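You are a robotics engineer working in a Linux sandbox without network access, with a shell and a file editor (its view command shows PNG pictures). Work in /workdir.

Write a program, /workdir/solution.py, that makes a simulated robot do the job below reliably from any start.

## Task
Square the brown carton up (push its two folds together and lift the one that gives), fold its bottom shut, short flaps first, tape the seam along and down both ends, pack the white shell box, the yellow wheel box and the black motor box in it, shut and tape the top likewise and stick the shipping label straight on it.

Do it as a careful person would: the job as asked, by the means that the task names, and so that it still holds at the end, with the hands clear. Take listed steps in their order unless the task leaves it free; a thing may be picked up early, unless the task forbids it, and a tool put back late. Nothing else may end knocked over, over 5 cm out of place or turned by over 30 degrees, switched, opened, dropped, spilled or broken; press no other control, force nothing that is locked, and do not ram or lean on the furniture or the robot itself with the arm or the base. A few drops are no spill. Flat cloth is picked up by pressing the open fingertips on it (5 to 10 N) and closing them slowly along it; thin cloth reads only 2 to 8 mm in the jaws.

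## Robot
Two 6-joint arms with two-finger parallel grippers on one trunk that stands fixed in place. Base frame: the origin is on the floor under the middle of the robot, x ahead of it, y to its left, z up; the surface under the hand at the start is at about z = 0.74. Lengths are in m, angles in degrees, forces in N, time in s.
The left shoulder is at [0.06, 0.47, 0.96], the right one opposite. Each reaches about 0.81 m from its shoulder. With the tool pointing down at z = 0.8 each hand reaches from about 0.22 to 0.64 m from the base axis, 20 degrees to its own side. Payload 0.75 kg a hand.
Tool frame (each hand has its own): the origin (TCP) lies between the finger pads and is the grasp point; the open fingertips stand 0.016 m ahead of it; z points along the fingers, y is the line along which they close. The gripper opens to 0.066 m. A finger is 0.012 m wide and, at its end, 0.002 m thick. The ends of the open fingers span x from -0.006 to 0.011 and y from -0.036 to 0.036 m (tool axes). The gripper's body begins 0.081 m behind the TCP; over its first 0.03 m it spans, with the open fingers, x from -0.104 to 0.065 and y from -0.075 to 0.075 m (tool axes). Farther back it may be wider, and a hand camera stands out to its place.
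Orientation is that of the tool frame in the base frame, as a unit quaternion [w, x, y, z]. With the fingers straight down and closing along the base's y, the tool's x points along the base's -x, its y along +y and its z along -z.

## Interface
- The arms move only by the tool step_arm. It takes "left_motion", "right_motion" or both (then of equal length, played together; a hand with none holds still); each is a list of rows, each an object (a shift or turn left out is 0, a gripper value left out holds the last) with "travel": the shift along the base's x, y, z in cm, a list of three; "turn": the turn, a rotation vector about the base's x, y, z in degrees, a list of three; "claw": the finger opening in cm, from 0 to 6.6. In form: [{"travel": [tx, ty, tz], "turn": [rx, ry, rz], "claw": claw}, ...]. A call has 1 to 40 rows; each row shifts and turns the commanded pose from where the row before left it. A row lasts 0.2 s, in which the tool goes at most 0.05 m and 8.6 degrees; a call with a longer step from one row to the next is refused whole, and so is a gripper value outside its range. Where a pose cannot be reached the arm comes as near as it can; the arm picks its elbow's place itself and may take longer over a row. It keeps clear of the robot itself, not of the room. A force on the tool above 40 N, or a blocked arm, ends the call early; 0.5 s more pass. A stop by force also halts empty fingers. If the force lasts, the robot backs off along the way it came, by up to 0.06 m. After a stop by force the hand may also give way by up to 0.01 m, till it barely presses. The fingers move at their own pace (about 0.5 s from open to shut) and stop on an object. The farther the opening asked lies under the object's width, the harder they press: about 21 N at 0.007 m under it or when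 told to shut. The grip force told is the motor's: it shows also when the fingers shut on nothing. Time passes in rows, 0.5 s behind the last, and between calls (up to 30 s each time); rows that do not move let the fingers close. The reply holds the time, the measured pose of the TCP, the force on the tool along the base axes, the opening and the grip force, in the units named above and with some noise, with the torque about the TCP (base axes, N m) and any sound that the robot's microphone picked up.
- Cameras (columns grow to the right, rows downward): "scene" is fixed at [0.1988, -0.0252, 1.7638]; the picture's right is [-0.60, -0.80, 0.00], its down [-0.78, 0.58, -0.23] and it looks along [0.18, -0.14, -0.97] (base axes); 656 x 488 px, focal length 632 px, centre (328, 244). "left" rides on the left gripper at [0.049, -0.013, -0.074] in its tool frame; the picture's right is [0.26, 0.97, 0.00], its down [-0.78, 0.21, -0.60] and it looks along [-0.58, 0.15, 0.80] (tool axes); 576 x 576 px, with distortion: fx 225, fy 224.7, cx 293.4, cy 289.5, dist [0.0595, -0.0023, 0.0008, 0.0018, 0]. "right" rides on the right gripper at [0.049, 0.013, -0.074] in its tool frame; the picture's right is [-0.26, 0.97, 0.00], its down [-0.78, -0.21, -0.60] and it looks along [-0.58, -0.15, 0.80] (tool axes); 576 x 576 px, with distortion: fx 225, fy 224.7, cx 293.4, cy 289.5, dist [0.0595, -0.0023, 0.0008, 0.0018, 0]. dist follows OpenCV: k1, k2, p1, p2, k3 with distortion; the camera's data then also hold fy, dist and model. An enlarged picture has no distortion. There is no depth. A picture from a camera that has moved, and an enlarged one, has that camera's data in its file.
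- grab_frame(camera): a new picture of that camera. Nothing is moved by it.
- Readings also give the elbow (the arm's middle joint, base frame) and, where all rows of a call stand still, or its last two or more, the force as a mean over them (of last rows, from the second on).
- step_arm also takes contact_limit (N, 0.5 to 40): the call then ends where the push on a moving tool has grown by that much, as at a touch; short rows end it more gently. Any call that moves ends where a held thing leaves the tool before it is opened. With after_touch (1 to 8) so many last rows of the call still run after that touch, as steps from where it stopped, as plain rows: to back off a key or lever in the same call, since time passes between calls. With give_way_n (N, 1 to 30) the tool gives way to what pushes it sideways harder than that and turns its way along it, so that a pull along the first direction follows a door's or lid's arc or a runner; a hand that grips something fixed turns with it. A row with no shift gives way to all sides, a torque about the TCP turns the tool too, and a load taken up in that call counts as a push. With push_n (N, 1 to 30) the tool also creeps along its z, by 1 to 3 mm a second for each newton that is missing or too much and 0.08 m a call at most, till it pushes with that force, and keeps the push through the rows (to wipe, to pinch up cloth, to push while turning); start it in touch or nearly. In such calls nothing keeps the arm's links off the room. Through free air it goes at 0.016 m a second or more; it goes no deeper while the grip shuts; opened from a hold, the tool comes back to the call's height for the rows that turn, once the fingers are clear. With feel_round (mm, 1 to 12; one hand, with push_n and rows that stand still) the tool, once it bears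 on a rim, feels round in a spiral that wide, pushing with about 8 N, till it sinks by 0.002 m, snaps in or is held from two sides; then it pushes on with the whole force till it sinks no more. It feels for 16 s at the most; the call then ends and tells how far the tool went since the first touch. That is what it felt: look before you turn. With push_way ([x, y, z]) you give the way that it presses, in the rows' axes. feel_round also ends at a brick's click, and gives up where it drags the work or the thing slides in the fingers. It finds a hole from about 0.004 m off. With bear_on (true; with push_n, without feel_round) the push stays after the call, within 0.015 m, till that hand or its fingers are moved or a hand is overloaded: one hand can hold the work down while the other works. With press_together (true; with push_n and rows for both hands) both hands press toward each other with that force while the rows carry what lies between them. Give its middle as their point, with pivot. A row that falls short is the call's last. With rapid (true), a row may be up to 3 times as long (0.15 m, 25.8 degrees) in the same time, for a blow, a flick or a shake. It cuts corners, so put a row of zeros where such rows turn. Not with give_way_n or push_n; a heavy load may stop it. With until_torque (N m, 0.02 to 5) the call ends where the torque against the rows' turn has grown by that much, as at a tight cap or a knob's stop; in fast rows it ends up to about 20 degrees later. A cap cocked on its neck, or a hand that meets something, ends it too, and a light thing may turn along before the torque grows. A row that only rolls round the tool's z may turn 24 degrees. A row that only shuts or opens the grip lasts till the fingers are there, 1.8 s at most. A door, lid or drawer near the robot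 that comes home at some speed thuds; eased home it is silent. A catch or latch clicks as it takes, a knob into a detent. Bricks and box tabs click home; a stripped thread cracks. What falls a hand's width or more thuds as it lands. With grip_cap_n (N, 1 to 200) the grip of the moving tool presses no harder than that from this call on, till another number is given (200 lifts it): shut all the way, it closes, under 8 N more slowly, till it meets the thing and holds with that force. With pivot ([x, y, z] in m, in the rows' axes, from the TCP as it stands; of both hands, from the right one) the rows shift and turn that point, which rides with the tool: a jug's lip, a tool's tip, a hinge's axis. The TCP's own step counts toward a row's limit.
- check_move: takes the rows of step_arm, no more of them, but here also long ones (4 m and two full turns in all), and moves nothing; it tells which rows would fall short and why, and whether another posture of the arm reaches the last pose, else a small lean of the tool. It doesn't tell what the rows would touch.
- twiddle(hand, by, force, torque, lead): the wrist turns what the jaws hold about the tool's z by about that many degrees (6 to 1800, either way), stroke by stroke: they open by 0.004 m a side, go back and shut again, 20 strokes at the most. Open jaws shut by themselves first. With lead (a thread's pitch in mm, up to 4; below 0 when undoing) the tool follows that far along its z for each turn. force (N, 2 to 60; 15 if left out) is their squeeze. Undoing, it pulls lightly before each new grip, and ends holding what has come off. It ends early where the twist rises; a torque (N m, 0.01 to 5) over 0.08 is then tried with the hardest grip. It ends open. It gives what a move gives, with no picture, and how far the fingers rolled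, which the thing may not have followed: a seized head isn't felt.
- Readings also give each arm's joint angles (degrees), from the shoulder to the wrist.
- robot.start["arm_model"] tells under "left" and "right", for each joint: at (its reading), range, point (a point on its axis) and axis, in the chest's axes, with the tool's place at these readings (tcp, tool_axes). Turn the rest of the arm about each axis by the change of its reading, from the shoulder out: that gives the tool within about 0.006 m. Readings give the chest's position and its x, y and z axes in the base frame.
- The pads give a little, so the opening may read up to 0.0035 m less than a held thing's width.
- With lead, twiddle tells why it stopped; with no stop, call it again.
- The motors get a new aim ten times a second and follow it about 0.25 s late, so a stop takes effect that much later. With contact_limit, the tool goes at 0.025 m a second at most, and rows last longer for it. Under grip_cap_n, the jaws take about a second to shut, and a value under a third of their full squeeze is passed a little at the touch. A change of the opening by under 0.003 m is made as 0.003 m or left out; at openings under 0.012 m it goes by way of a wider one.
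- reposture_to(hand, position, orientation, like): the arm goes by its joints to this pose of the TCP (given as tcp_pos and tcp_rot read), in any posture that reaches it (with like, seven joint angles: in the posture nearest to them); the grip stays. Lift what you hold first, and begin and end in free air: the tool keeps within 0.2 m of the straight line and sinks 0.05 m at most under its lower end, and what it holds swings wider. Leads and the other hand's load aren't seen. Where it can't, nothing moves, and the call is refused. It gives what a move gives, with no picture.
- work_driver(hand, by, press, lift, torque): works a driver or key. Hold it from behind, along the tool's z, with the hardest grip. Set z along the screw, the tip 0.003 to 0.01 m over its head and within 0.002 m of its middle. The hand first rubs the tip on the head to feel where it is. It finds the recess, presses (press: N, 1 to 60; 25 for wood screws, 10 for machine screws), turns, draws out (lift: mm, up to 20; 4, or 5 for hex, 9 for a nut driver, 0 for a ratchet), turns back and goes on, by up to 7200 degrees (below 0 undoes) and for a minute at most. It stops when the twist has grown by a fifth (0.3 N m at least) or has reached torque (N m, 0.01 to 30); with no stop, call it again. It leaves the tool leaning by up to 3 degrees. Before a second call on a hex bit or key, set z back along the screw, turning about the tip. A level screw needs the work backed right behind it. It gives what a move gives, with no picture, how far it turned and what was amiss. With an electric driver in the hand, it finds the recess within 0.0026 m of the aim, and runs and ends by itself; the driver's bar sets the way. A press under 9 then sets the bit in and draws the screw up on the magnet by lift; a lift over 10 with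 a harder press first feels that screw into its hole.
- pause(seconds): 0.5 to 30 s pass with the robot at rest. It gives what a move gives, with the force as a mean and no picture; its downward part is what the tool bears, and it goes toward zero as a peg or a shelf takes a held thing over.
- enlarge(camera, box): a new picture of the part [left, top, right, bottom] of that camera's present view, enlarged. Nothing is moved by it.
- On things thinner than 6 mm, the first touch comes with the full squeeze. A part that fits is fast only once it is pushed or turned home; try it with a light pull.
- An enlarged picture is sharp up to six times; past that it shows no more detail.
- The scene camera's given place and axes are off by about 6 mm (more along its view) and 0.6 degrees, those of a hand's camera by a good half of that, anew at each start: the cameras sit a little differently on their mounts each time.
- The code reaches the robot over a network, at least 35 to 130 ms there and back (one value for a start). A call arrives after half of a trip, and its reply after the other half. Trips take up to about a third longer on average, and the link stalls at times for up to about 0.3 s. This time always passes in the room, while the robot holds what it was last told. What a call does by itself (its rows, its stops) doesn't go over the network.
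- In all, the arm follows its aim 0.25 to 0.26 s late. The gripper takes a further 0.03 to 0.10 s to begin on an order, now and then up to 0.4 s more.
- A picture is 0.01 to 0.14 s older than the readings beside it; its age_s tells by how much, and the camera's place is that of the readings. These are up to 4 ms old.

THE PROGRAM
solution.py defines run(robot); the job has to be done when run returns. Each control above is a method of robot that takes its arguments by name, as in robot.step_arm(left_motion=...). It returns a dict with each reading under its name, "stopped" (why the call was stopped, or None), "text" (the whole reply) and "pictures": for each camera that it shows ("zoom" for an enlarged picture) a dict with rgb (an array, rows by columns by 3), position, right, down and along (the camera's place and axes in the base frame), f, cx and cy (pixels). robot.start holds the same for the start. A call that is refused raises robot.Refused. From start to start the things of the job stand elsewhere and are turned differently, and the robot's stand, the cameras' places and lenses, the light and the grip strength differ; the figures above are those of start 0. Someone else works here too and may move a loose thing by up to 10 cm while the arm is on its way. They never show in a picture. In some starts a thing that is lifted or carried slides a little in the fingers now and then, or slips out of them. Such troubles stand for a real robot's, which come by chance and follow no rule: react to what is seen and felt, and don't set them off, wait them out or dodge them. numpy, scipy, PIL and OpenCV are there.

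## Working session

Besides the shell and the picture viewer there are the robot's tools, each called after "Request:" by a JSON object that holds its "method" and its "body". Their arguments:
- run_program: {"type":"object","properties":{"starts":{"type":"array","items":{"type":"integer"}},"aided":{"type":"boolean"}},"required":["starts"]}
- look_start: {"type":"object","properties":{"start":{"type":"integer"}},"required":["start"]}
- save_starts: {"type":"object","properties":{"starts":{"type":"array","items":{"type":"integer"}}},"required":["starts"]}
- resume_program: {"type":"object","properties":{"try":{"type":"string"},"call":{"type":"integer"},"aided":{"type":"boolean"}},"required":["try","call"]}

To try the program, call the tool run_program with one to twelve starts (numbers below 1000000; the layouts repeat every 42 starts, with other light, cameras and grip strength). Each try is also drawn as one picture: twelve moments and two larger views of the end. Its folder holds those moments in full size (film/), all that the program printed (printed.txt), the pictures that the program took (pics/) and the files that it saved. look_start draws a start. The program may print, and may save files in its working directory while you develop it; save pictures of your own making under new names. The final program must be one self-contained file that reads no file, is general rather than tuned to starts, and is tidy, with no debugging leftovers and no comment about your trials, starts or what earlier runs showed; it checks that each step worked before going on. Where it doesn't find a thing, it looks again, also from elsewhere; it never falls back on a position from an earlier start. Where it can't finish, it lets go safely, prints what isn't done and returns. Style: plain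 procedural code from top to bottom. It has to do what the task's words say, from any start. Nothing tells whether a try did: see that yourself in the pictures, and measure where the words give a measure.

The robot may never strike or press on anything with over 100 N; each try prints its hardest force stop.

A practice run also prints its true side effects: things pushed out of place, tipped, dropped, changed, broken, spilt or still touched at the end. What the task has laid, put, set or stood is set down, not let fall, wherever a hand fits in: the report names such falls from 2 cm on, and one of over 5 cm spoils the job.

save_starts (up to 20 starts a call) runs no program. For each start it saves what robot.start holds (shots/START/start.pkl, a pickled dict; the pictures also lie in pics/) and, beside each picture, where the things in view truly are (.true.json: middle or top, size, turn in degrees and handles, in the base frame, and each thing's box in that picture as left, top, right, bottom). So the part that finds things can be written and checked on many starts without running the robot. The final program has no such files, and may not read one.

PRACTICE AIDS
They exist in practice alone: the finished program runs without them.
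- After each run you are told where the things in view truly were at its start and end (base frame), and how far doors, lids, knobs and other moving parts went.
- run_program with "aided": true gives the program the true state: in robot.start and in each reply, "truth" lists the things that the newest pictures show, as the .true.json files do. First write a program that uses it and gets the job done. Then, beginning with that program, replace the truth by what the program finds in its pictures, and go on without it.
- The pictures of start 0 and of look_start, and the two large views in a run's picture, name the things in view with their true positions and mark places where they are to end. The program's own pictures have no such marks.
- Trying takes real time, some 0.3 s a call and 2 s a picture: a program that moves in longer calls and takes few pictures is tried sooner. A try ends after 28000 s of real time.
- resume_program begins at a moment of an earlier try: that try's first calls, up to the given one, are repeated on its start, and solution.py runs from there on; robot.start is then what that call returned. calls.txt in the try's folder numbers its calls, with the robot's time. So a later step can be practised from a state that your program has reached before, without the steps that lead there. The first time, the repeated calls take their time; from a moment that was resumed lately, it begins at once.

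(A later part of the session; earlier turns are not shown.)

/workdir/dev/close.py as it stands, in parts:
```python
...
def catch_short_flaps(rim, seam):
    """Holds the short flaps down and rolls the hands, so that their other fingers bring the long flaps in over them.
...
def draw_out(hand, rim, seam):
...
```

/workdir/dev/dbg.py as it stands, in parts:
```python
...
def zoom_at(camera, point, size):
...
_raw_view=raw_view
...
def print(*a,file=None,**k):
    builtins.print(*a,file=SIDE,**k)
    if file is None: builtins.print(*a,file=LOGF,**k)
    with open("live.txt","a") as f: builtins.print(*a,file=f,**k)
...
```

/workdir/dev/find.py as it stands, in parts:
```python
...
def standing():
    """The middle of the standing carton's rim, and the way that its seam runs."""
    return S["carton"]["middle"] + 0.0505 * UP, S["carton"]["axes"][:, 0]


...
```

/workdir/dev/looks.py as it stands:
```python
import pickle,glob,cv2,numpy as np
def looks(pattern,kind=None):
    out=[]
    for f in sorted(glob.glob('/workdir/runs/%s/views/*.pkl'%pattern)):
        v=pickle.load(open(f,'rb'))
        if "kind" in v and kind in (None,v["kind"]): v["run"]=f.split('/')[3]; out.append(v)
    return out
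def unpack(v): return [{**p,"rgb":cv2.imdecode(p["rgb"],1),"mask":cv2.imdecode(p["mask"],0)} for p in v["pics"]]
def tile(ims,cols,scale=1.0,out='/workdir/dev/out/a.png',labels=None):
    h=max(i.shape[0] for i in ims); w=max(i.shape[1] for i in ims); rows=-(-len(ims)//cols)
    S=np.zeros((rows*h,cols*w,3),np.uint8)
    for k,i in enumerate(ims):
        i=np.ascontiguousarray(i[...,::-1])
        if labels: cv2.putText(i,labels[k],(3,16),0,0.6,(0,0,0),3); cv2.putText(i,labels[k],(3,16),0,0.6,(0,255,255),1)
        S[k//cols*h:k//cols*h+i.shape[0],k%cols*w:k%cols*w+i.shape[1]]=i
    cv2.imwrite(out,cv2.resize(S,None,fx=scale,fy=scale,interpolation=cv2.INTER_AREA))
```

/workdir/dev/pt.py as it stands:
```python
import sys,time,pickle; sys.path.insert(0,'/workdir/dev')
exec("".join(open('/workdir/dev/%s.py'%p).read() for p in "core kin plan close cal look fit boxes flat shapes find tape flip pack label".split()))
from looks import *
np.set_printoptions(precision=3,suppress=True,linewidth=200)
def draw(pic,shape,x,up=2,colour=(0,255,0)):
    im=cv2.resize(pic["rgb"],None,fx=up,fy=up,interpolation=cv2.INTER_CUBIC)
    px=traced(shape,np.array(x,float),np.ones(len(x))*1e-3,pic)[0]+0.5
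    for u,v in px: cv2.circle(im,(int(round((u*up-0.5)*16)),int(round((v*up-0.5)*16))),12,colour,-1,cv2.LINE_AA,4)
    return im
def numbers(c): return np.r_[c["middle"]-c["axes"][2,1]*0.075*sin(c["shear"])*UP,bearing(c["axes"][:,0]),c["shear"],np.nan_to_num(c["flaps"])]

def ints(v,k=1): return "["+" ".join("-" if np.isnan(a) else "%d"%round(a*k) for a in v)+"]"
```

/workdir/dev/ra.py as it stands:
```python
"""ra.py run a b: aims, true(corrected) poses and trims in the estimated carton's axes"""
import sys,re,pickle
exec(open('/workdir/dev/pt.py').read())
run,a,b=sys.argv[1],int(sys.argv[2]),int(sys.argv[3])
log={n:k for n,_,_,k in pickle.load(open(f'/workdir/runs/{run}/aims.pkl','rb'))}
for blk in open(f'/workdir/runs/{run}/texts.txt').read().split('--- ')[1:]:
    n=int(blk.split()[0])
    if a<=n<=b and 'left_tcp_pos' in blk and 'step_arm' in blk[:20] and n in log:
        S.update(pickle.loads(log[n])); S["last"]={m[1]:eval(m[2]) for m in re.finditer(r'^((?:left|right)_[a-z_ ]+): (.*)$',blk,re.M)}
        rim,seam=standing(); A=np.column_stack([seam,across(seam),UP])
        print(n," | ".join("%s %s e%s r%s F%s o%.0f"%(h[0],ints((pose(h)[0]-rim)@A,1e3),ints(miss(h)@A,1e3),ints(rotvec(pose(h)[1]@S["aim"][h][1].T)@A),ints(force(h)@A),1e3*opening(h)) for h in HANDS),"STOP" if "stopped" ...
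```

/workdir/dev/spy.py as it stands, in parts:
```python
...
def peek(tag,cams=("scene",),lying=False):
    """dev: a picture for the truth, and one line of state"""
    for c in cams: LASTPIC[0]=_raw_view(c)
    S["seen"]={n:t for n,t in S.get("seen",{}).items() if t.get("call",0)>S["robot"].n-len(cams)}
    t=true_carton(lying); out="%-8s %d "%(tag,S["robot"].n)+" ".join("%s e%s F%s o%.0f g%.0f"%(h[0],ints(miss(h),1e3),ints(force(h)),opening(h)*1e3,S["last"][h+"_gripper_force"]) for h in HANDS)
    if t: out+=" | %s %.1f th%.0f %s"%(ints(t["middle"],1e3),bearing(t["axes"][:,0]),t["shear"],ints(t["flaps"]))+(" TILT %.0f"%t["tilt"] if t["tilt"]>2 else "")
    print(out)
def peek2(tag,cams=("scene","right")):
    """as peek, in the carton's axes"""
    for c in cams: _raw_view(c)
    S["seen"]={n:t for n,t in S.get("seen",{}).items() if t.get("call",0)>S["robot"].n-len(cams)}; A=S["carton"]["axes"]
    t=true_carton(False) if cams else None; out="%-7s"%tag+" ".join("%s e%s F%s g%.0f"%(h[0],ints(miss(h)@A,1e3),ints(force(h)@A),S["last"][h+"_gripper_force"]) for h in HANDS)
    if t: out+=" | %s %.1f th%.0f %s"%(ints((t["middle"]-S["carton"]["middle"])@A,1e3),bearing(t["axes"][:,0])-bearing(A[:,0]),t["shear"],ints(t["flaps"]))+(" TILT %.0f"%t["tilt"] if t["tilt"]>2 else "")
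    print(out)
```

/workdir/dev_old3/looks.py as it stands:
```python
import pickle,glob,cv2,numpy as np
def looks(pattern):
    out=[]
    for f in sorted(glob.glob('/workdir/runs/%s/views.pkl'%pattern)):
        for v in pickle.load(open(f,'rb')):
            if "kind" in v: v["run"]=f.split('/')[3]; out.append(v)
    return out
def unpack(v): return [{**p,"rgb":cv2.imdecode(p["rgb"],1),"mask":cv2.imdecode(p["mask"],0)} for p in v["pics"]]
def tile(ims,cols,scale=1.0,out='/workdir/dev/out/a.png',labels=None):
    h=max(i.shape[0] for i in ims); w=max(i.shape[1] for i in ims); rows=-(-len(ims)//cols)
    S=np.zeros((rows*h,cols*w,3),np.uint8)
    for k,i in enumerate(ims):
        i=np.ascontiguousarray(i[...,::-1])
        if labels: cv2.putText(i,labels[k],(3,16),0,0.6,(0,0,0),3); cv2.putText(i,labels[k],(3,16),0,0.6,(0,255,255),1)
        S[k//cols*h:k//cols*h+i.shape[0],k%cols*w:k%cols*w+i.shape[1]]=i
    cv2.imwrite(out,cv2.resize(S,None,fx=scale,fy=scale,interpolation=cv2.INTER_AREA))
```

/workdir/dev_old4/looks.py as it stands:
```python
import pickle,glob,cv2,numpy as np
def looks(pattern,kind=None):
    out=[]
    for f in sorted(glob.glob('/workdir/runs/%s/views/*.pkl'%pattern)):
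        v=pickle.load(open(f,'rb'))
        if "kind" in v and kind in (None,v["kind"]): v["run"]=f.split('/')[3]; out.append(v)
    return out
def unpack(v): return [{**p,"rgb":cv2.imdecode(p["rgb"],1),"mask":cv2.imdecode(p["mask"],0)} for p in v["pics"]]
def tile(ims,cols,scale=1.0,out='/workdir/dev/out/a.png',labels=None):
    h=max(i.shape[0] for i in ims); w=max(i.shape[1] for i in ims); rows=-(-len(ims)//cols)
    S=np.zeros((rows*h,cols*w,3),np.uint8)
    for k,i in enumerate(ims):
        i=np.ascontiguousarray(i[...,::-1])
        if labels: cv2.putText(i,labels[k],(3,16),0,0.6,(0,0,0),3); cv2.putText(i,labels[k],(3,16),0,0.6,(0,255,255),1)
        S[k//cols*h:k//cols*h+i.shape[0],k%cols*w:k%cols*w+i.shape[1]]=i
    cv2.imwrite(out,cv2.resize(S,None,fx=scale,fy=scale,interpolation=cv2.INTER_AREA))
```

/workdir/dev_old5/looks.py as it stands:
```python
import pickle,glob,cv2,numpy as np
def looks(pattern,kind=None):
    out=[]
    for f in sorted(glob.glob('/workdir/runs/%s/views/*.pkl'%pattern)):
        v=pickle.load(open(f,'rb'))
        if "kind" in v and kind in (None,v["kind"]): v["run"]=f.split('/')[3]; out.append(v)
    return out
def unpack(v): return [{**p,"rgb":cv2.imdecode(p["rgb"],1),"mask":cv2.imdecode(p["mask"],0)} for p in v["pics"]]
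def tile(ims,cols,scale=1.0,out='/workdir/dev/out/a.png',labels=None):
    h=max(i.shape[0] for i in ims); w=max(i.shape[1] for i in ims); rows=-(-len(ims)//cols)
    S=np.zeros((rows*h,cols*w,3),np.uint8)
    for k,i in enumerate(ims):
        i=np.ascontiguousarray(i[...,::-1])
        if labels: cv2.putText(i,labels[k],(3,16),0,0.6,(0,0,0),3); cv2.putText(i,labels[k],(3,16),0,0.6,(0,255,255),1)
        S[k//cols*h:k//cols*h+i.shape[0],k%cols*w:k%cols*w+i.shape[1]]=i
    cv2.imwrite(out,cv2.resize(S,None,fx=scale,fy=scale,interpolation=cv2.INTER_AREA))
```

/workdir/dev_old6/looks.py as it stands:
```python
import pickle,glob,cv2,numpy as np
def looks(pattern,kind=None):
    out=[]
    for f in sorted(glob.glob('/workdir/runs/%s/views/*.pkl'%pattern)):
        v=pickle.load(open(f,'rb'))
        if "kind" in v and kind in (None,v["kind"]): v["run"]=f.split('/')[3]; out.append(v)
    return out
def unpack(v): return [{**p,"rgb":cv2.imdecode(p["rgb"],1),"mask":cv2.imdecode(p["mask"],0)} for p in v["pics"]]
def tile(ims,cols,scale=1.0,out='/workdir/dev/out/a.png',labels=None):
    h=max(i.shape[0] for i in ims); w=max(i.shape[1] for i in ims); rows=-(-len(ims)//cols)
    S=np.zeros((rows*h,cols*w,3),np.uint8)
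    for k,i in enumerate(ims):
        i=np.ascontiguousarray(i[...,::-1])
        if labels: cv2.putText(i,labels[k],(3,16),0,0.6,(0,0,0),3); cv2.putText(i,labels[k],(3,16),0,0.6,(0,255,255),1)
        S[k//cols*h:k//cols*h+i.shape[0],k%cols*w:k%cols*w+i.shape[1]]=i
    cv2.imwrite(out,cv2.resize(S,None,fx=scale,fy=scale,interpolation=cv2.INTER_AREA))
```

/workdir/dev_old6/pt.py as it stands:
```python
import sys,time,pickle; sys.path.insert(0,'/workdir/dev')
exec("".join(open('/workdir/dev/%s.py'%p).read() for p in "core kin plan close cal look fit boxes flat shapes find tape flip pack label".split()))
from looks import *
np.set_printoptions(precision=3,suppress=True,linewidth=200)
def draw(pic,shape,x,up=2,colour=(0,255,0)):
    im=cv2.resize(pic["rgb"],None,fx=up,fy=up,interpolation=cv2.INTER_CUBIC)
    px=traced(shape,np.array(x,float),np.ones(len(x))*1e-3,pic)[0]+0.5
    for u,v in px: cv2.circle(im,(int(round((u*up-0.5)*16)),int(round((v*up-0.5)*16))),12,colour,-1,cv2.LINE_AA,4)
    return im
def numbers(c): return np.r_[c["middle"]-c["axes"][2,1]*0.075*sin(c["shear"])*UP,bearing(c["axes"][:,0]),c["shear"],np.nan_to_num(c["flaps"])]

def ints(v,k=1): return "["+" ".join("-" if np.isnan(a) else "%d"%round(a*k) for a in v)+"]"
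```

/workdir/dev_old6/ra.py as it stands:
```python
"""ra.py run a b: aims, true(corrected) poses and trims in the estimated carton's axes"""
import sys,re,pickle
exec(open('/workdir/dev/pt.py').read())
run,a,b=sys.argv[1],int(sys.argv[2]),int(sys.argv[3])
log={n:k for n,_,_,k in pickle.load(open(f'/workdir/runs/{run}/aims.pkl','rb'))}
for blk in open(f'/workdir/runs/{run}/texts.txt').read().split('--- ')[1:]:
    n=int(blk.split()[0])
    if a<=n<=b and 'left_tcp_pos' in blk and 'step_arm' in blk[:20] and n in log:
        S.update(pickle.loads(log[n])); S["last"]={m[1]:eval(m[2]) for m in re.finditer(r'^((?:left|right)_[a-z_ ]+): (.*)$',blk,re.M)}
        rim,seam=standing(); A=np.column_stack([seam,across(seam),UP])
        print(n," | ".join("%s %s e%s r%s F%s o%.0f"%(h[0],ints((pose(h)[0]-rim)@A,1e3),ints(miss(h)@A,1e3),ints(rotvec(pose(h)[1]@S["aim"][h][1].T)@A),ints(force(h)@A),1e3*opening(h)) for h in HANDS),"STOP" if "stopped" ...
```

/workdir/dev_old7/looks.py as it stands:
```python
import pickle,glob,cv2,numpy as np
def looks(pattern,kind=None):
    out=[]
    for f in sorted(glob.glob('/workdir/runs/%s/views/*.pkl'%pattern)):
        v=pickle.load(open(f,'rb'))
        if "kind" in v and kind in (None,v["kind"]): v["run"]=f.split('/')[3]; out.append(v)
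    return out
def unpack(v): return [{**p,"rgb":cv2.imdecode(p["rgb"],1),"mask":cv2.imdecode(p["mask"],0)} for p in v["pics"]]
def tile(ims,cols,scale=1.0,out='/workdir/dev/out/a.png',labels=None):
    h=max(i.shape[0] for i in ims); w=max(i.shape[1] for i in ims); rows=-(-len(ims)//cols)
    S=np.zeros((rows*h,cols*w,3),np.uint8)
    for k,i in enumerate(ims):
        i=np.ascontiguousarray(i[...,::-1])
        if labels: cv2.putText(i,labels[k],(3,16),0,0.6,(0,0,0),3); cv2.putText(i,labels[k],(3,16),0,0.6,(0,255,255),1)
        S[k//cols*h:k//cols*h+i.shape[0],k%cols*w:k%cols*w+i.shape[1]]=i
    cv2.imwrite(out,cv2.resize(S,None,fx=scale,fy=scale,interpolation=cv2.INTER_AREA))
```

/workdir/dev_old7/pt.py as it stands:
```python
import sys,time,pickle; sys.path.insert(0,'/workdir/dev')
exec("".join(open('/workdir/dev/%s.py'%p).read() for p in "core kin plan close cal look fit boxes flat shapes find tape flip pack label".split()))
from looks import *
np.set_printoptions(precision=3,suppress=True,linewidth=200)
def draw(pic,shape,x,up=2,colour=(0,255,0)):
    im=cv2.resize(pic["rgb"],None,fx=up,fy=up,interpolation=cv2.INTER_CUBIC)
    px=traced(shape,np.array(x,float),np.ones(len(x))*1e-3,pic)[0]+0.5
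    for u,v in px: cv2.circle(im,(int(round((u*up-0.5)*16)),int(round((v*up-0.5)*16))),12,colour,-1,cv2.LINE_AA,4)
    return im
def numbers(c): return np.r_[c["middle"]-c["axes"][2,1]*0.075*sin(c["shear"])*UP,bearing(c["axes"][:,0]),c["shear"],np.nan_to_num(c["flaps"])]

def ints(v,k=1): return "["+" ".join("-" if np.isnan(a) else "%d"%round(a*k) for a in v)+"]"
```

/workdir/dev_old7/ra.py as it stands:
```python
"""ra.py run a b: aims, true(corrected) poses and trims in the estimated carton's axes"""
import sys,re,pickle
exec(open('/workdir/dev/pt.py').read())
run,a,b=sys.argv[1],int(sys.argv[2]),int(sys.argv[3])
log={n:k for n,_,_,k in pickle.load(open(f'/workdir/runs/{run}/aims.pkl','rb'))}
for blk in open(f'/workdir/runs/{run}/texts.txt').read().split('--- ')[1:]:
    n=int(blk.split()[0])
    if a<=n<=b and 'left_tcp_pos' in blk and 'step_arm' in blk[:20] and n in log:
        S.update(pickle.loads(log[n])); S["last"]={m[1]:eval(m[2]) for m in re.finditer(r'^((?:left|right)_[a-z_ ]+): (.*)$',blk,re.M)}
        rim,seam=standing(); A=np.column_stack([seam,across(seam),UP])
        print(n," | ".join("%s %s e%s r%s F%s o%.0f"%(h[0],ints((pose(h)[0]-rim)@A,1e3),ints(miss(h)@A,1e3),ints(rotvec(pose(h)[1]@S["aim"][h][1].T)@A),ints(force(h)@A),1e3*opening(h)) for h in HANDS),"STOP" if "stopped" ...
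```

```bash
cd /workdir; for r in "132_start29 150 158" "132_start30 172 180" "132_start0 173 181" "132_start20 210 218" "132_start16 164 172" "132_start28 218 226"; do echo "== $r"; python3 dev/ra.py $r | cut -c1-170; done; cat > /tmp/v2.py <<'E'
exec(open('/workdir/dev/pt.py').read())
ims=[]
for run,a in (("132_start22",148),("132_start0",177)):
    L=[v for v in looks(run,"carton") if v["call"]>a]
    v=L[1] if run.endswith("22") else L[0]
    print(v["call"],len(v["pics"]))
    ims+=([p["rgb"] for p in unpack(v)]*3)[:3]
tile(ims,3,0.9)
E
python3 /tmp/v2.py
```

```text
== 132_start29 150 158
150 l [-78 46 32] e[2 9 -1] r[-2 -1 3] F[-11 10 6] o66 | r [81 -40 33] e[1 -3 0] r[1 0 1] F[-1 -12 4] o66 
151 l [-77 40 32] e[2 9 0] r[-1 -1 2] F[-10 9 6] o66 | r [80 -34 33] e[2 -2 2] r[1 -1 1] F[0 -13 6] o66 
152 l [-76 35 31] e[2 8 1] r[0 -1 2] F[-7 10 6] o66 | r [80 -28 33] e[2 -1 2] r[1 -1 0] F[0 -15 10] o66 
153 l [-76 30 30] e[4 3 5] r[0 -2 1] F[3 7 10] o57 | r [77 -25 30] e[-4 2 5] r[1 0 0] F[-3 -15 13] o57 
154 l [-78 29 28] e[4 3 6] r[0 -2 1] F[8 7 14] o51 | r [79 -24 28] e[-3 2 5] r[1 0 0] F[-6 -15 16] o51 
155 l [-78 27 26] e[5 1 4] r[-1 -3 0] F[4 -1 12] o53 | r [77 -33 36] e[-2 1 -5] r[-1 0 0] F[1 9 -5] o66 
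156 l [-78 24 23] e[4 -3 1] r[0 -3 -1] F[4 -1 11] o53 | r [107 -33 128] e[0 2 0] r[0 0 0] F[1 -1 -2] o66 
157 l [-79 23 23] e[4 -3 0] r[0 -3 -1] F[3 0 12] o53 | r [88 -84 184] e[1 1 1] r[0 0 0] F[3 6 3] o66 
== 132_start30 172 180
172 l [-78 45 31] e[2 9 -1] r[-2 -1 3] F[-8 9 5] o66 | r [81 -39 33] e[1 -2 1] r[2 0 1] F[-2 -14 4] o66 
173 l [-77 39 32] e[1 7 1] r[-1 -1 2] F[-6 10 5] o66 | r [80 -33 33] e[1 -1 1] r[1 0 1] F[0 -13 8] o66 
174 l [-76 34 32] e[3 7 2] r[0 -1 2] F[-10 10 6] o66 | r [80 -28 32] e[2 0 2] r[1 0 0] F[-2 -16 10] o66 
175 l [-76 28 31] e[4 1 6] r[0 -2 1] F[3 8 11] o57 | r [78 -25 31] e[-3 2 6] r[1 0 0] F[-4 -11 14] o57 
176 l [-78 27 28] e[4 0 5] r[0 -2 1] F[9 5 12] o52 | r [80 -25 28] e[-2 2 5] r[2 0 0] F[0 -4 18] o52 
177 l [-79 25 25] e[4 -2 3] r[-1 -2 0] F[2 3 12] o52 | r [77 -34 36] e[-3 1 -5] r[-1 0 0] F[2 6 -4] o66 
178 l [-79 20 24] e[3 -7 2] r[0 -3 -1] F[4 -1 11] o52 | r [104 -34 126] e[-2 1 -2] r[0 0 0] F[1 1 -1] o66 
179 l [-79 20 23] e[3 -7 1] r[0 -2 -1] F[2 -1 13] o52 | r [86 -85 182] e[0 0 -2] r[0 0 0] F[3 6 3] o66 
180 l [-79 20 23] e[3 -7 1] r[0 -3 -1] F[3 -2 12] o52 | r [86 -86 183] e[0 -1 0] r[0 0 0] F[-1 -1 -4] o66 
== 132_start0 173 181
173 l [-79 45 32] e[1 8 0] r[-2 -1 3] F[-9 8 6] o66 | r [82 -38 32] e[3 -1 0] r[2 0 1] F[-1 -13 5] o66 
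174 l [-77 38 32] e[2 7 0] r[-1 -1 3] F[-10 10 6] o65 | r [81 -33 32] e[2 -1 1] r[1 -1 1] F[0 -12 5] o65 
175 l [-76 33 32] e[2 6 1] r[-1 -1 2] F[-8 11 6] o65 | r [80 -28 32] e[1 -1 1] r[1 0 0] F[1 -15 7] o65 
176 l [-77 27 30] e[4 0 5] r[0 -2 2] F[4 5 9] o58 | r [77 -24 28] e[-4 2 3] r[1 0 0] F[-4 -11 10] o58 
177 l [-79 24 27] e[4 -2 4] r[0 -2 1] F[8 4 7] o53 | r [77 -23 25] e[-5 3 3] r[1 0 0] F[-6 -9 11] o51 
178 l [-80 22 24] e[3 -4 1] r[0 -2 0] F[3 0 12] o52 | r [82 -36 41] e[2 -1 0] r[0 0 0] F[3 8 0] o66 
179 l [-80 22 24] e[3 -4 2] r[0 -2 0] F[4 0 14] o52 | r [107 -32 126] e[1 2 -1] r[0 0 0] F[0 -1 -3] o66 
180 l [-80 22 24] e[3 -4 2] r[0 -2 0] F[2 -1 13] o52 | r [89 -86 183] e[2 -1 0] r[0 0 0] F[3 6 4] o66 
181 l [-80 22 24] e[3 -4 2] r[0 -2 0] F[3 0 13] o52 | r [87 -84 184] e[0 1 1] r[0 0 0] F[1 0 -1] o66 
== 132_start20 210 218
210 l [-78 47 32] e[2 10 -1] r[-2 -1 3] F[-12 10 5] o66 | r [82 -39 33] e[2 -2 0] r[2 -1 1] F[0 -12 5] o66 
211 l [-76 41 32] e[3 10 0] r[-1 -1 2] F[-10 11 5] o66 | r [81 -33 33] e[3 -1 1] r[1 -1 1] F[0 -14 6] o66 
212 l [-76 36 32] e[3 9 2] r[0 -1 2] F[-9 12 6] o66 | r [80 -27 32] e[2 0 2] r[1 -1 0] F[2 -14 9] o66 
213 l [-78 25 30] e[3 -1 5] r[0 -2 1] F[6 5 11] o58 | r [76 -24 28] e[-4 3 3] r[1 0 0] F[-2 -9 9] o58 
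214 l [-80 21 28] e[2 -5 5] r[0 -2 0] F[9 1 10] o53 | r [77 -23 25] e[-6 4 3] r[1 0 0] F[-4 -7 11] o53 
215 l [-80 21 25] e[2 -6 2] r[-1 -2 -1] F[0 -1 12] o53 | r [82 -34 39] e[3 1 -2] r[-1 0 0] F[4 8 0] o66 
216 l [-80 21 24] e[2 -5 2] r[-1 -2 -1] F[0 -1 14] o53 | r [109 -32 126] e[3 2 -1] r[0 0 0] F[1 1 -2] o66 
217 l [-80 21 24] e[2 -5 2] r[-1 -2 -1] F[-1 -2 14] o53 | r [90 -82 183] e[2 1 -1] r[0 0 0] F[4 7 3] o66 
218 l [-80 21 24] e[2 -5 2] r[-1 -2 -1] F[0 -1 13] o53 | r [88 -83 183] e[0 0 0] r[0 0 0] F[2 4 0] o66 
== 132_start16 164 172
164 l [-78 45 33] e[2 8 0] r[-2 -1 3] F[-8 9 6] o66 | r [82 -40 33] e[2 -3 0] r[2 0 1] F[0 -11 4] o66 
165 l [-76 39 33] e[3 7 1] r[-1 -1 2] F[-8 10 6] o66 | r [81 -33 33] e[2 -1 1] r[1 -1 1] F[0 -12 7] o66 
166 l [-75 34 33] e[3 6 2] r[-1 -1 3] F[-8 11 6] o66 | r [81 -28 32] e[2 -1 2] r[1 -1 0] F[0 -15 10] o66 
167 l [-78 26 30] e[3 0 5] r[0 -2 1] F[4 5 9] o56 | r [76 -24 29] e[-5 3 4] r[1 0 0] F[-2 -9 9] o57 
168 l [-80 22 26] e[2 -4 4] r[0 -2 0] F[8 4 11] o51 | r [77 -23 24] e[-6 4 2] r[1 0 0] F[-6 -5 11] o53 
169 l [-79 22 27] e[4 -5 4] r[-1 -2 0] F[0 -1 16] o52 | r [80 -37 42] e[1 -3 0] r[0 0 0] F[4 8 0] o66 
170 l [-79 22 27] e[4 -5 4] r[-1 -2 0] F[2 -2 17] o52 | r [107 -35 126] e[1 -1 -2] r[0 0 0] F[0 0 -4] o66 
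171 l [-79 22 27] e[4 -5 4] r[-1 -3 0] F[1 -1 15] o52 | r [87 -85 185] e[1 0 1] r[0 0 0] F[4 6 4] o66 
172 l [-79 22 27] e[4 -5 4] r[-1 -3 0] F[1 -2 16] o52 | r [87 -85 184] e[1 0 0] r[0 0 0] F[3 6 4] o66 
== 132_start28 218 226
218 l [-78 45 31] e[2 8 -1] r[-2 -1 3] F[-11 9 5] o66 | r [82 -38 33] e[2 -1 0] r[2 -1 1] F[-1 -12 5] o66 
219 l [-77 39 32] e[2 7 0] r[-1 -1 2] F[-10 10 7] o66 | r [80 -33 33] e[2 -1 1] r[1 -1 0] F[-1 -14 6] o65 
220 l [-76 34 32] e[2 6 2] r[0 -1 3] F[-8 12 6] o66 | r [81 -28 33] e[2 0 2] r[1 -1 0] F[2 -13 8] o65 
221 l [-78 27 30] e[3 1 5] r[0 -2 2] F[7 4 9] o58 | r [76 -24 29] e[-5 2 4] r[1 0 0] F[-3 -10 10] o58 
222 l [-81 23 25] e[1 -4 3] r[0 -2 1] F[5 3 9] o52 | r [77 -24 26] e[-5 3 3] r[1 0 0] F[-5 -9 10] o52 
223 l [-80 23 26] e[2 -4 3] r[-1 -3 0] F[-2 -1 17] o53 | r [80 -35 41] e[0 0 -1] r[0 0 0] F[4 8 -1] o66 
224 l [-80 23 26] e[2 -4 3] r[-1 -3 0] F[1 0 16] o53 | r [107 -36 127] e[1 -1 -1] r[0 0 0] F[0 -2 -4] o65 
225 l [-80 23 26] e[2 -4 3] r[-1 -3 0] F[0 -1 17] o53 | r [86 -87 183] e[-1 -1 0] r[0 0 0] F[2 5 2] o65 
157 3
185 2
```

View /workdir/dev/out/a.png

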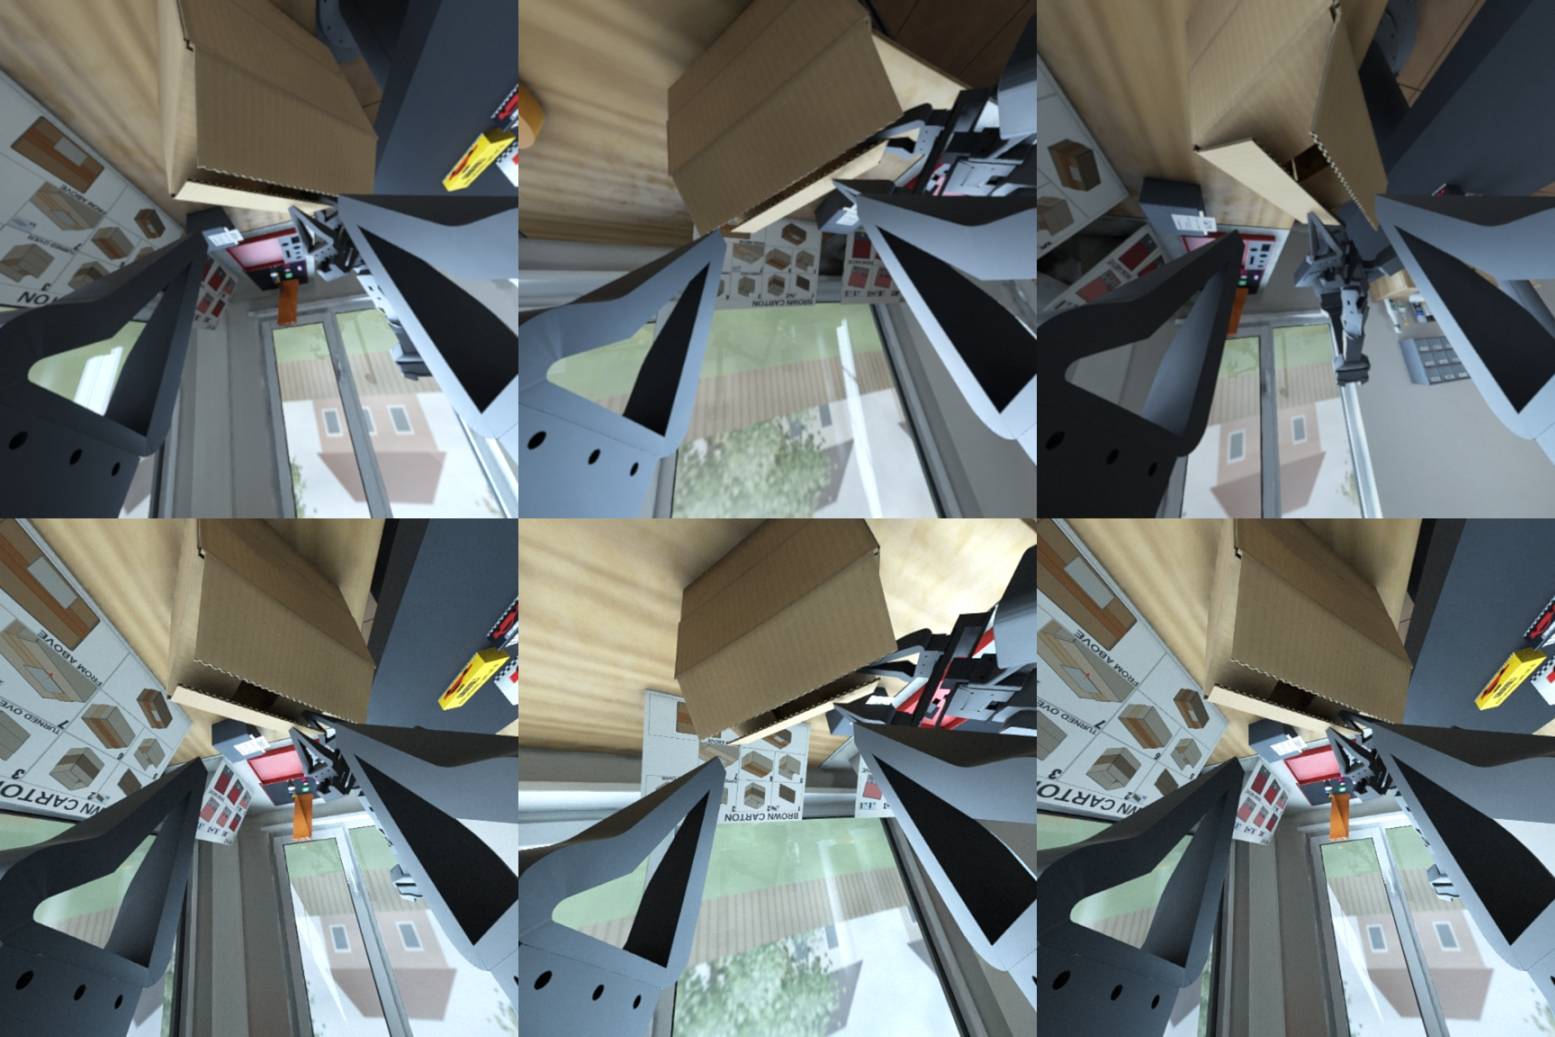

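```bash
cd /workdir; cat dev/b.sh dev/mk.sh; sed -n 1,200p dev/dbg.py | cut -c1-220; cat dev/x_close.py; sed -n 128,150p runs/132_start22/calls.txt | cut -c1-80
```

```text
#!/bin/bash
cd /workdir; bash dev/mk.sh core kin plan close cal look fit boxes flat shapes find tape flip pack label job dbg spy x
#!/bin/bash
# usage: mk.sh parts...   -> solution.py
cd /workdir; out=solution.py; : > $out
for p in "$@"; do cat dev/$p.py >> $out; echo >> $out; done
python3 -c "import ast;ast.parse(open('/workdir/solution.py').read())"

np.set_printoptions(precision=3, suppress=True, linewidth=200)
CAM_IN_TOOL = {"left": (np.array([0.049, -0.013, -0.074]), np.array([[0.26, 0.97, 0], [-0.78, 0.21, -0.6], [-0.58, 0.15, 0.8]])),
               "right": (np.array([0.049, 0.013, -0.074]), np.array([[-0.26, 0.97, 0], [-0.78, -0.21, -0.6], [-0.58, -0.15, 0.8]]))}


def dbg_cam(camera):
    if camera == "scene":
        if "scene_cam" not in S:
            pics = S["robot"].start.get("pictures", {})
            S["scene_cam"] = pics["scene"] if "scene" in pics else picture("scene")
        return S["scene_cam"], (656, 488)
    p, R = pose(camera)
    c, A = CAM_IN_TOOL[camera]
    return dict(position=p + R @ c, right=R @ A[0], down=R @ A[1], along=R @ A[2], f=225., cx=293., cy=289., dist=[.0595, -.0023, 0, 0, 0]), (576, 576)


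def zoom_at(camera, point, size):
    pic, (w, h) = dbg_cam(camera)
    c = project(pic, point)
    half = size / 2 * pic["f"] / np.dot(np.asarray(point) - pic["position"], pic["along"])
    hx, hy = min(half * w / h, w / 2), min(half, h / 2)
    c = np.clip(c, [hx, hy], [w - hx, h - hy])
    box = [int(c[0] - hx), int(c[1] - hy), int(c[0] + hx), int(c[1] + hy)]
    return note(S["robot"].enlarge(camera=camera, box=box))["pictures"]["zoom"]


SHIFT=np.array([-0.005,0,0])
def T(name):
    for t in S.get("truth", []):
        if t["name"] == name:
            t=dict(t)
            for k in ("centre","handles","pivot"):
                if k in t: t[k]=np.array(t[k])+SHIFT
            S.setdefault("seen", {})[name] = t
            return t
    return S.get("seen", {}).get(name)


def show(tag="", hands=HANDS):
    out = "%-14s t=%.1f" % (tag, S["last"]["t"])
    for h in hands:
        p, R = pose(h)
        a, A = S["aim"][h]
        out += " | %s p=%s e=%s r=%s F=%s o=%.4f" % (h[0], p, np.round((p - a) * 1000).astype(int), np.round(rotvec(R @ A.T), 1), np.round(force(h), 1), opening(h))
    print(out, S["last"]["stopped"] or "")


def carton_state(tag=""):
    out = []
    for t in S.get("truth", []):
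        n = t["name"]
        if n == "brown carton":
            out.insert(0, "c=%s yaw=%s tilt=%s" % (t["centre"], t["yaw"], t["tilt"]))
        elif n.startswith("brown carton") and "now" in t:
            w = n.split()[2:]
            out.append("%s=%.1f" % ("".join(x[0] for x in w[:2]) if w[1] != "wall" else w[0][0] + "W", t["now"]))
    print("   ", tag, " ".join(out[:1] + sorted(out[1:])))


def sd(x): return math.sin(math.radians(x))
def cd(x): return math.cos(math.radians(x))
def P(name): return np.array(T("brown carton " + name)["centre"])
def A_(name):
    t = T("brown carton " + name)
    return t["now"] if t else None


import pickle, glob, copy, os, sys
LOG = []


class Counted:
    def __init__(self, robot):
        self._r = robot
        self.start = robot.start
        self.Refused = robot.Refused
        self.n = 0

    def snap(self):
        if "last" in S and "aim" in S:
            keep = {k: v for k, v in S.items() if k not in ("robot", "last", "truth", "scene_cam", "seen")}
            LOG.append((self.n, S["last"]["t"], np.r_[S["last"]["left_tcp_pos"], S["last"]["right_tcp_pos"]], pickle.dumps(keep)))

    def __getattr__(self, name):
        f = getattr(self._r, name)
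        def call(**kw):
            self.snap()
            r = f(**kw)
            self.n += 1
            text = r.get("text", "") if isinstance(r, dict) else str(r)
            open("texts.txt", "a").write("--- %d %s\n%s\n" % (self.n, name, text))
            if name not in ("grab_frame", "enlarge", "check_move"):
                odd = [l for l in text.splitlines() if not l.startswith(("t:", "left_", "right_", "chest", "truth", "stops so", "left joints", "right joints","heard: rip"))]
                if odd:
                    print("  !! call", self.n, " / ".join(odd)[:220])
            return r
        return call


def mark(name):
    print("## MARK", name, "call", S["robot"].n, "t=%.1f" % S["last"]["t"])
import resource


_run, _begin = run, begin
def body(): _run(S["robot"])
def run(robot):
    global begin
    r = Counted(robot)
    _begin(r); begin = lambda robot: None
    t = robot.start["t"]
    if t > 0.5:
        here = np.r_[robot.start["left_tcp_pos"], robot.start["right_tcp_pos"]]
        best = None
        for f in glob.glob("/workdir/runs/*/aims.pkl"):
            for n, tt, pp, keep in pickle.load(open(f, "rb")):
                d = abs(tt - t) + 100 * np.linalg.norm(pp - here)
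                if best is None or d < best[0] - 1e-9 or (d < best[0] + 1e-9 and f == best[3]):
                    best = (d, n, keep, f)
        if best and best[0] < 1.0:
            old = pickle.loads(best[2])
            if "told" not in old:
                old["told"] = old.pop("aim")
            S.update(old)
            for t in S.get("things",{}).values():
                if "axes" not in t: t["axes"]=rot(UP,t["yaw"])
            if "errors" not in old:
                S["errors"]=pickle.load(open("/workdir/dev/out/cal31.pkl","rb"))[1]
                for h in HANDS:
                    q=solve_arm(h,*S["aim"][h],flipped(h)); S["aim"][h]=arm_pose(h,q+S["errors"][h][6:])
                    if S["bent"][h] is not None: S["bent"][h]=S["bent"][h]+S["errors"][h][6:]
            r.n = globals().get("RESUME", best[1])
            print("restored", best[3][14:17], "call", best[1])
        else:
            print("no saved aim")
    try:
        body()
        raw_view("scene")
    except Exception:
        import traceback; print(traceback.format_exc())
    finally:
        r.snap()
        pickle.dump(LOG, open("aims.pkl", "wb"))
        print("## END call", r.n, "rss", resource.getrusage(0).ru_maxrss // 1024)
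        open("log.txt","w").write(LOGF.getvalue()); open("side.txt","w").write(SIDE.getvalue())
        builtins.print("\n".join(LOGF.getvalue().splitlines()[-globals().get("TAIL",3):]))


def tube():
    """Standing carton from the truth: middle of the footprint, long-wall direction a, b, wall angle."""
    c = T("brown carton")
    a = rot(UP, c["yaw"])[:, 0]
    b = np.cross(UP, a)
    th = 90.0
    for t in S["truth"]:
        if t["name"].endswith(" wall") and "now" in t:
            th = 180 - t["now"] if "back" in t["name"] else t["now"]
    m = np.array(c["centre"]) + 0.0018 * b + 0.075 * (a * cd(th) + b * sd(th))
    m[2] = 0.0
    return m, a, b, th


def st(t,hands=HANDS):
    print("%-9s"%t," ".join("%s e=%s F=%s"%(h[0],(miss(h)*1000).round().astype(int),force(h).round().astype(int)) for h in hands),end="")
    c=T("brown carton")
    if c is None: print(); return
    out=["c=%.3f,%.3f,%.3f y=%.0f t=%.0f"%(*c["centre"],c["yaw"],c["tilt"])]
    for n in FLAPS_SHOWN:
        f=T("brown carton "+n)
        if f and "now" in f and any(t["name"]==f["name"] for t in S["truth"]): out.append("%s=%.0f"%("".join(w[0] for w in n.split()[:2]),f["now"]))
    print(" |"," ".join(out))
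FLAPS_SHOWN=["left wall","left bottom flap","right bottom flap","front bottom flap","back bottom flap"]

def see(name):
    for cam in ("scene","right","left",None):
        if any(t["name"]==name for t in S.get("truth",[])): return True
        if cam: raw_view(cam)
    return False

VIEWS=[]
_raw_view=raw_view
def log_look(kind,pics,guess,true,**more):
    pics=[{**{k:v for k,v in p.items() if k!="edges"},"rgb":cv2.imencode(".png",p["rgb"])[1],"mask":cv2.imencode(".png",p["mask"])[1]} for p in pics]
    os.makedirs("views",exist_ok=True); VIEWS.append(0)
    pickle.dump(dict(kind=kind,call=S["robot"].n,step=S.get("step"),pics=pics,guess=guess,true=true,truth=S.get("truth"),things=S.get("things"),carton=S.get("carton"),
        poses={h:(*pose(h),opening(h)) for h in HANDS},**more),open("views/%03d.pkl"%len(VIEWS),"wb"))
import builtins,io
SIDE=io.StringIO()
def print(*a,file=None,**k):
    builtins.print(*a,file=SIDE,**k)
    if file is None: builtins.print(*a,file=LOGF,**k)
    with open("live.txt","a") as f: builtins.print(*a,file=f,**k)
LOGF=io.StringIO()
RESUME=173
def closing(z):
    rim,X=find_carton(z)
    crease_short_flaps(rim,X); rim,X=find_carton(z); mark("creased")
    print(catch_short_flaps(rim,X)); find_carton(z)
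    for h in ("right","left"):
        draw_out(h,rim,X); rim,X=find_carton(z); print(fold_long_flap(h,rim,X))
    untrim("right"); shift("right",0.07*UP-0.04*across(X)); mark("shut")
def getgun():
    g=S["things"]["gun"]["centre"]; u=heading(7); h=g-0.094*u-0.018*across(u)
    p,R=gun_hold(h,u); travel({"right":(p+0.12*UP,R,0.05)},1.05); h,u=find_gun(); S["gun_home"]=h,u
    print(take_gun(h,u)); see_gun(); mark("gun")
def taping(z):
    rim,X=find_carton(z); S["frame"]=rim,X
    lay_tape(rim,X); mark("taped"); find_carton(z); h,u=S["gun_home"]
    return_gun(h,u); print(h,find_gun()); mark("returned")
    swing({"left":(rim-0.2*X+0.04*across(X)+0.04*UP,slant(bearing(X)-15,50),0.066),"right":(rim+0.14*X-0.13*across(X)+0.05*UP,slant(bearing(X)+130,45),0.066)}); picture("left"); picture("right"); zoom_at("scene",rim,0.35)
def body():
    taping(0.917)
128 261.8 s step_arm
129 262.6 s step_arm
130 264.2 s step_arm
131 266.9 s step_arm
132 267.6 s step_arm
133 267.7 s grab_frame
134 267.8 s grab_frame
135 271.5 s step_arm
136 272.4 s step_arm
137 274.2 s step_arm
138 274.9 s step_arm
139 276.0 s step_arm
140 276.9 s step_arm
141 277.9 s step_arm
142 278.9 s step_arm
143 279.8 s step_arm
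144 280.8 s step_arm
145 282.0 s step_arm
146 283.0 s step_arm
147 284.3 s step_arm
148 285.6 s step_arm
149 286.8 s step_arm
150 289.1 s step_arm
```

```bash
cd /workdir; cp -r dev dev_old8; cat > dev/x.py <<'E'
TAIL=40; LIMIT=1500
_follow=follow
def follow(ways,*a,**k):
    r=_follow(ways,*a,**k)
    if PEEK[0]: peek2("f",("scene",) if PEEK[0]==1 else ("scene","right","left"))
    return r
PEEK=[0]
def body():
    rim,seam=standing(); PEEK[0]=1
    catch_short_flaps(rim,seam); zoom_at("scene",rim,0.36); _raw_view("left"); _raw_view("right")
    draw_out("right",rim,seam); zoom_at("scene",rim,0.36)
E
bash dev/b.sh
```

```text
(no output)
```

Request:
{"method": "resume_program", "body": {"try": "132_start22", "call": 134, "aided": true}}

```text
start 22: the program ran to its end; ended at 290 s after 38 calls; force stops 0; side effects: parcel right bottom is still touched; parcel front bottom is still touched; sold shell is still touched; sold wheels is still touched; sold motor is still touched; picture: runs/133_start22/film.png
truly, at the start (base frame, m): white shell box middle [0.392, 0.026, 0.774], turned 9.0 degrees; brown carton inside top [0.382, -0.135, 0.818], turned -91.0 degrees; yellow wheel box middle [0.453, 0.133, 0.755], turned 81.0 degrees; black motor box middle [0.365, 0.234, 0.758], turned -4.0 degrees; shipping label middle [0.558, 0.145, 0.815], turned -90.0 degrees; brown carton left bottom flap middle [0.342, -0.099, 0.748], turned to 0.0 degrees (shut 90.0, open 0.0); brown carton front bottom flap middle [0.338, -0.134, 0.742], turned to 0.0 degrees (shut 90.0, open 0.0); brown carton left wall middle [0.427, -0.1, 0.748], turned to 2.0 degrees (shut 90.0, open 0.0); brown carton back bottom flap middle [0.336, -0.284, 0.751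], turned to 0.0 degrees (shut 90.0, open 0.0); brown carton back wall middle [0.425, -0.285, 0.751], turned to 178.0 degrees (shut 90.0, open 0.0); brown carton left top flap middle [0.512, -0.101, 0.748], turned to 0.0 degrees (shut 90.0, open 0.0); brown carton front top flap middle [0.515, -0.137, 0.742], turned to 0.0 degrees (shut 90.0, open 0.0); label feeder middle [0.596, 0.145, 0.777], turned -90.0 degrees; brown carton back top flap middle [0.514, -0.287, 0.751], turned to 0.0 degrees (shut 90.0, open 0.0); red tote middle [0.475, 0.42, 0.754], turned -90.0 degrees
truly, at the end (base frame, m): brown carton middle [0.426, -0.101, 0.866], turned 137.0 degrees; white shell box middle [-0.081, -0.005, 0.867], turned -90.0 degrees; brown carton inside top [0.374, -0.157, 0.911], turned 137.0 degrees; yellow wheel box middle [0.005, 0.04, 0.848], turned -90.0 degrees; black motor box middle [0.006, -0.072, 0.851], turned -90.0 degrees; shipping label middle [0.558, 0.145, 0.815], turned -90.0 degrees; brown carton right bottom flap middle [0.319, -0.106, 0.904], turned to 104.0 degrees (shut 90.0, open 0.0); brown carton front bottom flap middle [0.404, -0.125, 0.937], turned to 57.7 degrees (shut 90.0, open 0.0); brown carton right wall middle [0.292, -0.081, 0.866], turned to 90.1 degrees (shut 90.0, open 0.0); brown carton back bottom flap middle [0.334, -0.2, 0.951], turned to 28.9 degrees (shut 90.0, open 0.0); brown carton left bottom flap middle [0.427, -0.208, 0.915], turned to 87.4 degrees (shut 90.0, open 0.0); brown carton back wall middle [0.321, -0.214, 0.866], turned to 89.9 degrees (shut 90.0, open 0.0); brown carton right top flap middle [0.292, -0.081, 0.781], turned to 0.0 degrees (shut 90.0, open 0.0); brown carton left wall middle [0.455, -0.234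, 0.867], turned to 90.1 degrees (shut 90.0, open 0.0); brown carton front top flap middle [0.426, -0.101, 0.778], turned to -1.1 degrees (shut 90.0, open 0.0); brown carton back top flap middle [0.322, -0.213, 0.778], turned to 1.2 degrees (shut 90.0, open 0.0)
truly, parts that move: brown carton left bottom flap turns from 90 (shut) to 0 (open) degrees: 0 at the start, 0 to 109.1 on the way, 87.4 at the end; brown carton front bottom flap turns from 90 (shut) to 0 (open) degrees: 0 at the start, 0 to 57.7 on the way, 57.7 at the end; brown carton left wall turns from 90 (shut) to 0 (open) degrees: 2 at the start, 2 to 135 on the way, 90.1 at the end; brown carton back bottom flap turns from 90 (shut) to 0 (open) degrees: 0 at the start, -9.2 to 59.4 on the way, 28.9 at the end; brown carton back wall turns from 90 (shut) to 0 (open) degrees: 178 at the start, 45 to 178 on the way, 89.9 at the end; brown carton left top flap turns from 90 (shut) to 0 (open) degrees: 0 at the start, 0 to 0 on the way, -0 at the end; brown carton front top flap turns from 90 (shut) to 0 (open) degrees: 0 at the start, -1.3 to 2.2 on the way, -1.1 at the end; brown carton back top flap turns from 90 (shut) to 0 (open) degrees: 0 at the start, 0 to 1.2 on the way, 1.2 at the end
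restored 132 call 134
f      l e[0 0 1] F[10 -3 0] g0 r e[-2 0 3] F[-5 -6 -2] g0 | [2 -1 1] 0.1 th88 [57 57 1 -6]
f      l e[-1 0 1] F[9 -2 0] g0 r e[1 1 0] F[-5 -6 -2] g0 | [2 -1 1] 0.1 th88 [57 57 1 -6]
f      l e[-3 0 8] F[-8 2 2] g0 r e[2 1 1] F[1 2 4] g0 | [1 -1 1] 0.1 th88 [65 57 1 -6]
f      l e[0 -1 11] F[3 0 4] g0 r e[-2 1 2] F[-5 -5 5] g0 | [1 -1 1] 0.1 th88 [78 64 1 -6]
f      l e[1 -1 9] F[3 0 7] g0 r e[0 2 2] F[-3 -6 5] g0 | [1 0 1] 0.2 th88 [87 78 1 -5]
f      l e[0 0 3] F[-9 5 7] g0 r e[2 2 1] F[-1 -6 7] g0 | [1 0 1] 0.2 th88 [90 94 2 0]
f      l e[0 1 0] F[-9 4 5] g0 r e[3 2 0] F[-2 -7 4] g0 | [1 1 1] 0.3 th88 [91 100 7 6]
f      l e[0 4 -2] F[-11 6 6] g0 r e[3 0 -1] F[-1 -9 5] g0 | [1 0 1] 0.2 th87 [96 107 12 15]
f      l e[1 9 -2] F[-11 9 5] g0 r e[3 -2 0] F[1 -12 4] g0 | [1 -1 1] 0.2 th87 [96 106 16 23]
f      l e[1 9 -1] F[-10 10 6] g0 r e[3 -2 1] F[1 -12 6] g0 | [1 -1 1] 0.2 th87 [96 105 27 32]
f      l e[2 8 0] F[-10 11 6] g0 r e[3 -1 2] F[1 -12 8] g0 | [1 -1 1] 0.1 th87 [96 105 37 41]
f      l e[2 7 2] F[-8 11 6] g0 r e[3 1 2] F[1 -14 10] g0 | [1 -1 1] 0.2 th87 [96 104 44 47]
f      l e[3 1 4] F[2 6 8] g0 r e[-4 3 6] F[3 -6 16] g0 | [-2 -2 1] 2.1 th87 [89 101 50 52]
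f      l e[2 -4 5] F[7 4 9] g0 r e[-5 2 1] F[-1 -2 14] g0 | [-3 -4 1] 2.5 th88 [103 100 56 59]
## MARK catch_short_flaps True call 162 t=285.5
f      l e[3 -5 3] F[3 -1 15] g0 r e[-1 -1 -2] F[4 7 0] g0 | [1 -5 1] 2.7 th90 [88 104 58 33]
f      l e[3 -5 3] F[4 -1 15] g0 r e[0 0 -2] F[0 1 -3] g0 | [1 -5 1] 2.8 th90 [87 104 58 29]
## END call 172 rss 91
```

```bash
cd /workdir; for r in "132_start22 147 150" "132_start29 153 156" "132_start30 175 178" "132_start0 176 179"; do set -- $r; echo $1; awk -v a=$2 -v b=$3 '/^--- /{n=$2} n>=a&&n<=b&&/gripper_force|torque|^t:/{printf "%s ", $0} /^--- /&&n>a&&n<=b+1{print ""}' runs/$1/texts.txt | sed 's/_gripper_force//g'; done; ls runs/133_start22/pics | tail -6; sed -n 149p runs/132_start22/calls.txt | cut -c1-300
```

```text
132_start22
t: 284.3 left_torque: [0.11, -0.13, 0.23] left: 0.0 right_torque: [-0.2, 0.03, 0.36] right: 0.0 
t: 285.6 left_torque: [0.22, -0.05, 0.19] left: 0.0 right_torque: [-0.39, 0.04, 0.16] right: 0.0 
t: 286.8 left_torque: [0.44, 0.09, 0.38] left: 0.6 right_torque: [0.13, -0.01, -0.36] right: 0.4 
t: 289.1 left_torque: [0.02, -0.41, -0.14] left: 0.0 right_torque: [-0.02, 0.12, 0.04] right: 0.1 
132_start29
t: 297.5 left_torque: [-0.19, -0.08, -0.08] left: 0.0 right_torque: [-0.05, 0.27, 0.19] right: 0.0 
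t: 298.8 left_torque: [0.06, -0.07, 0.26] left: 0.1 right_torque: [-0.06, 0.22, -0.09] right: 0.1 
t: 300.0 left_torque: [-0.11, -0.15, 0.35] left: 0.3 right_torque: [0.19, -0.02, -0.32] right: 0.1 
t: 302.4 left_torque: [-0.14, -0.35, -0.21] left: 0.0 right_torque: [-0.02, 0.12, 0.1] right: 0.0 
132_start30
t: 326.1 left_torque: [-0.08, -0.22, 0.11] left: 0.1 right_torque: [0.03, 0.21, 0.18] right: 0.1 
t: 327.4 left_torque: [-0.08, -0.32, 0.17] left: 0.1 right_torque: [0.01, 0.44, 0.13] right: 0.2 
t: 329.3 left_torque: [-0.11, 0.19, -0.06] left: 0.2 right_torque: [0.13, 0.02, -0.13] right: 0.0 
t: 331.6 left_torque: [-0.03, -0.41, -0.15] left: 0.0 right_torque: [0.0, 0.11, 0.08] right: 0.1 
132_start0
t: 327.2 left_torque: [-0.01, -0.18, 0.19] left: 0.1 right_torque: [0.02, 0.26, 0.2] right: 0.0 
t: 328.6 left_torque: [-0.17, -0.21, -0.02] left: 0.0 right_torque: [-0.02, 0.35, 0.15] right: 0.1 
t: 330.3 left_torque: [0.03, -0.06, 0.08] left: 0.0 right_torque: [0.0, -0.11, -0.14] right: 0.0 
t: 332.7 left_torque: [0.04, -0.08, 0.11] left: 0.1 right_torque: [0.0, 0.18, 0.08] right: 0.1 
195_scene.json
195_scene.png
196_zoom.json
196_zoom.png
197_scene.json
197_scene.png
149 286.8 s step_arm
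```

```bash
cd /workdir; ls runs/133_start22/pics | grep png | tail -9; python3 - <<'E'
import cv2,glob,sys
sys.path.insert(0,'/workdir/dev')
from looks import tile
f=sorted(glob.glob('/workdir/runs/133_start22/pics/*.png'))
f=[x for x in f if 'scene' not in x][-4:]
print(f)
tile([cv2.imread(x)[...,::-1] for x in f],2,1.15)
E
```

```text
187_scene.png
188_scene.png
189_zoom.png
190_left.png
191_right.png
193_scene.png
195_scene.png
196_zoom.png
197_scene.png
['/workdir/runs/133_start22/pics/189_zoom.png', '/workdir/runs/133_start22/pics/190_left.png', '/workdir/runs/133_start22/pics/191_right.png', '/workdir/runs/133_start22/pics/196_zoom.png']
```

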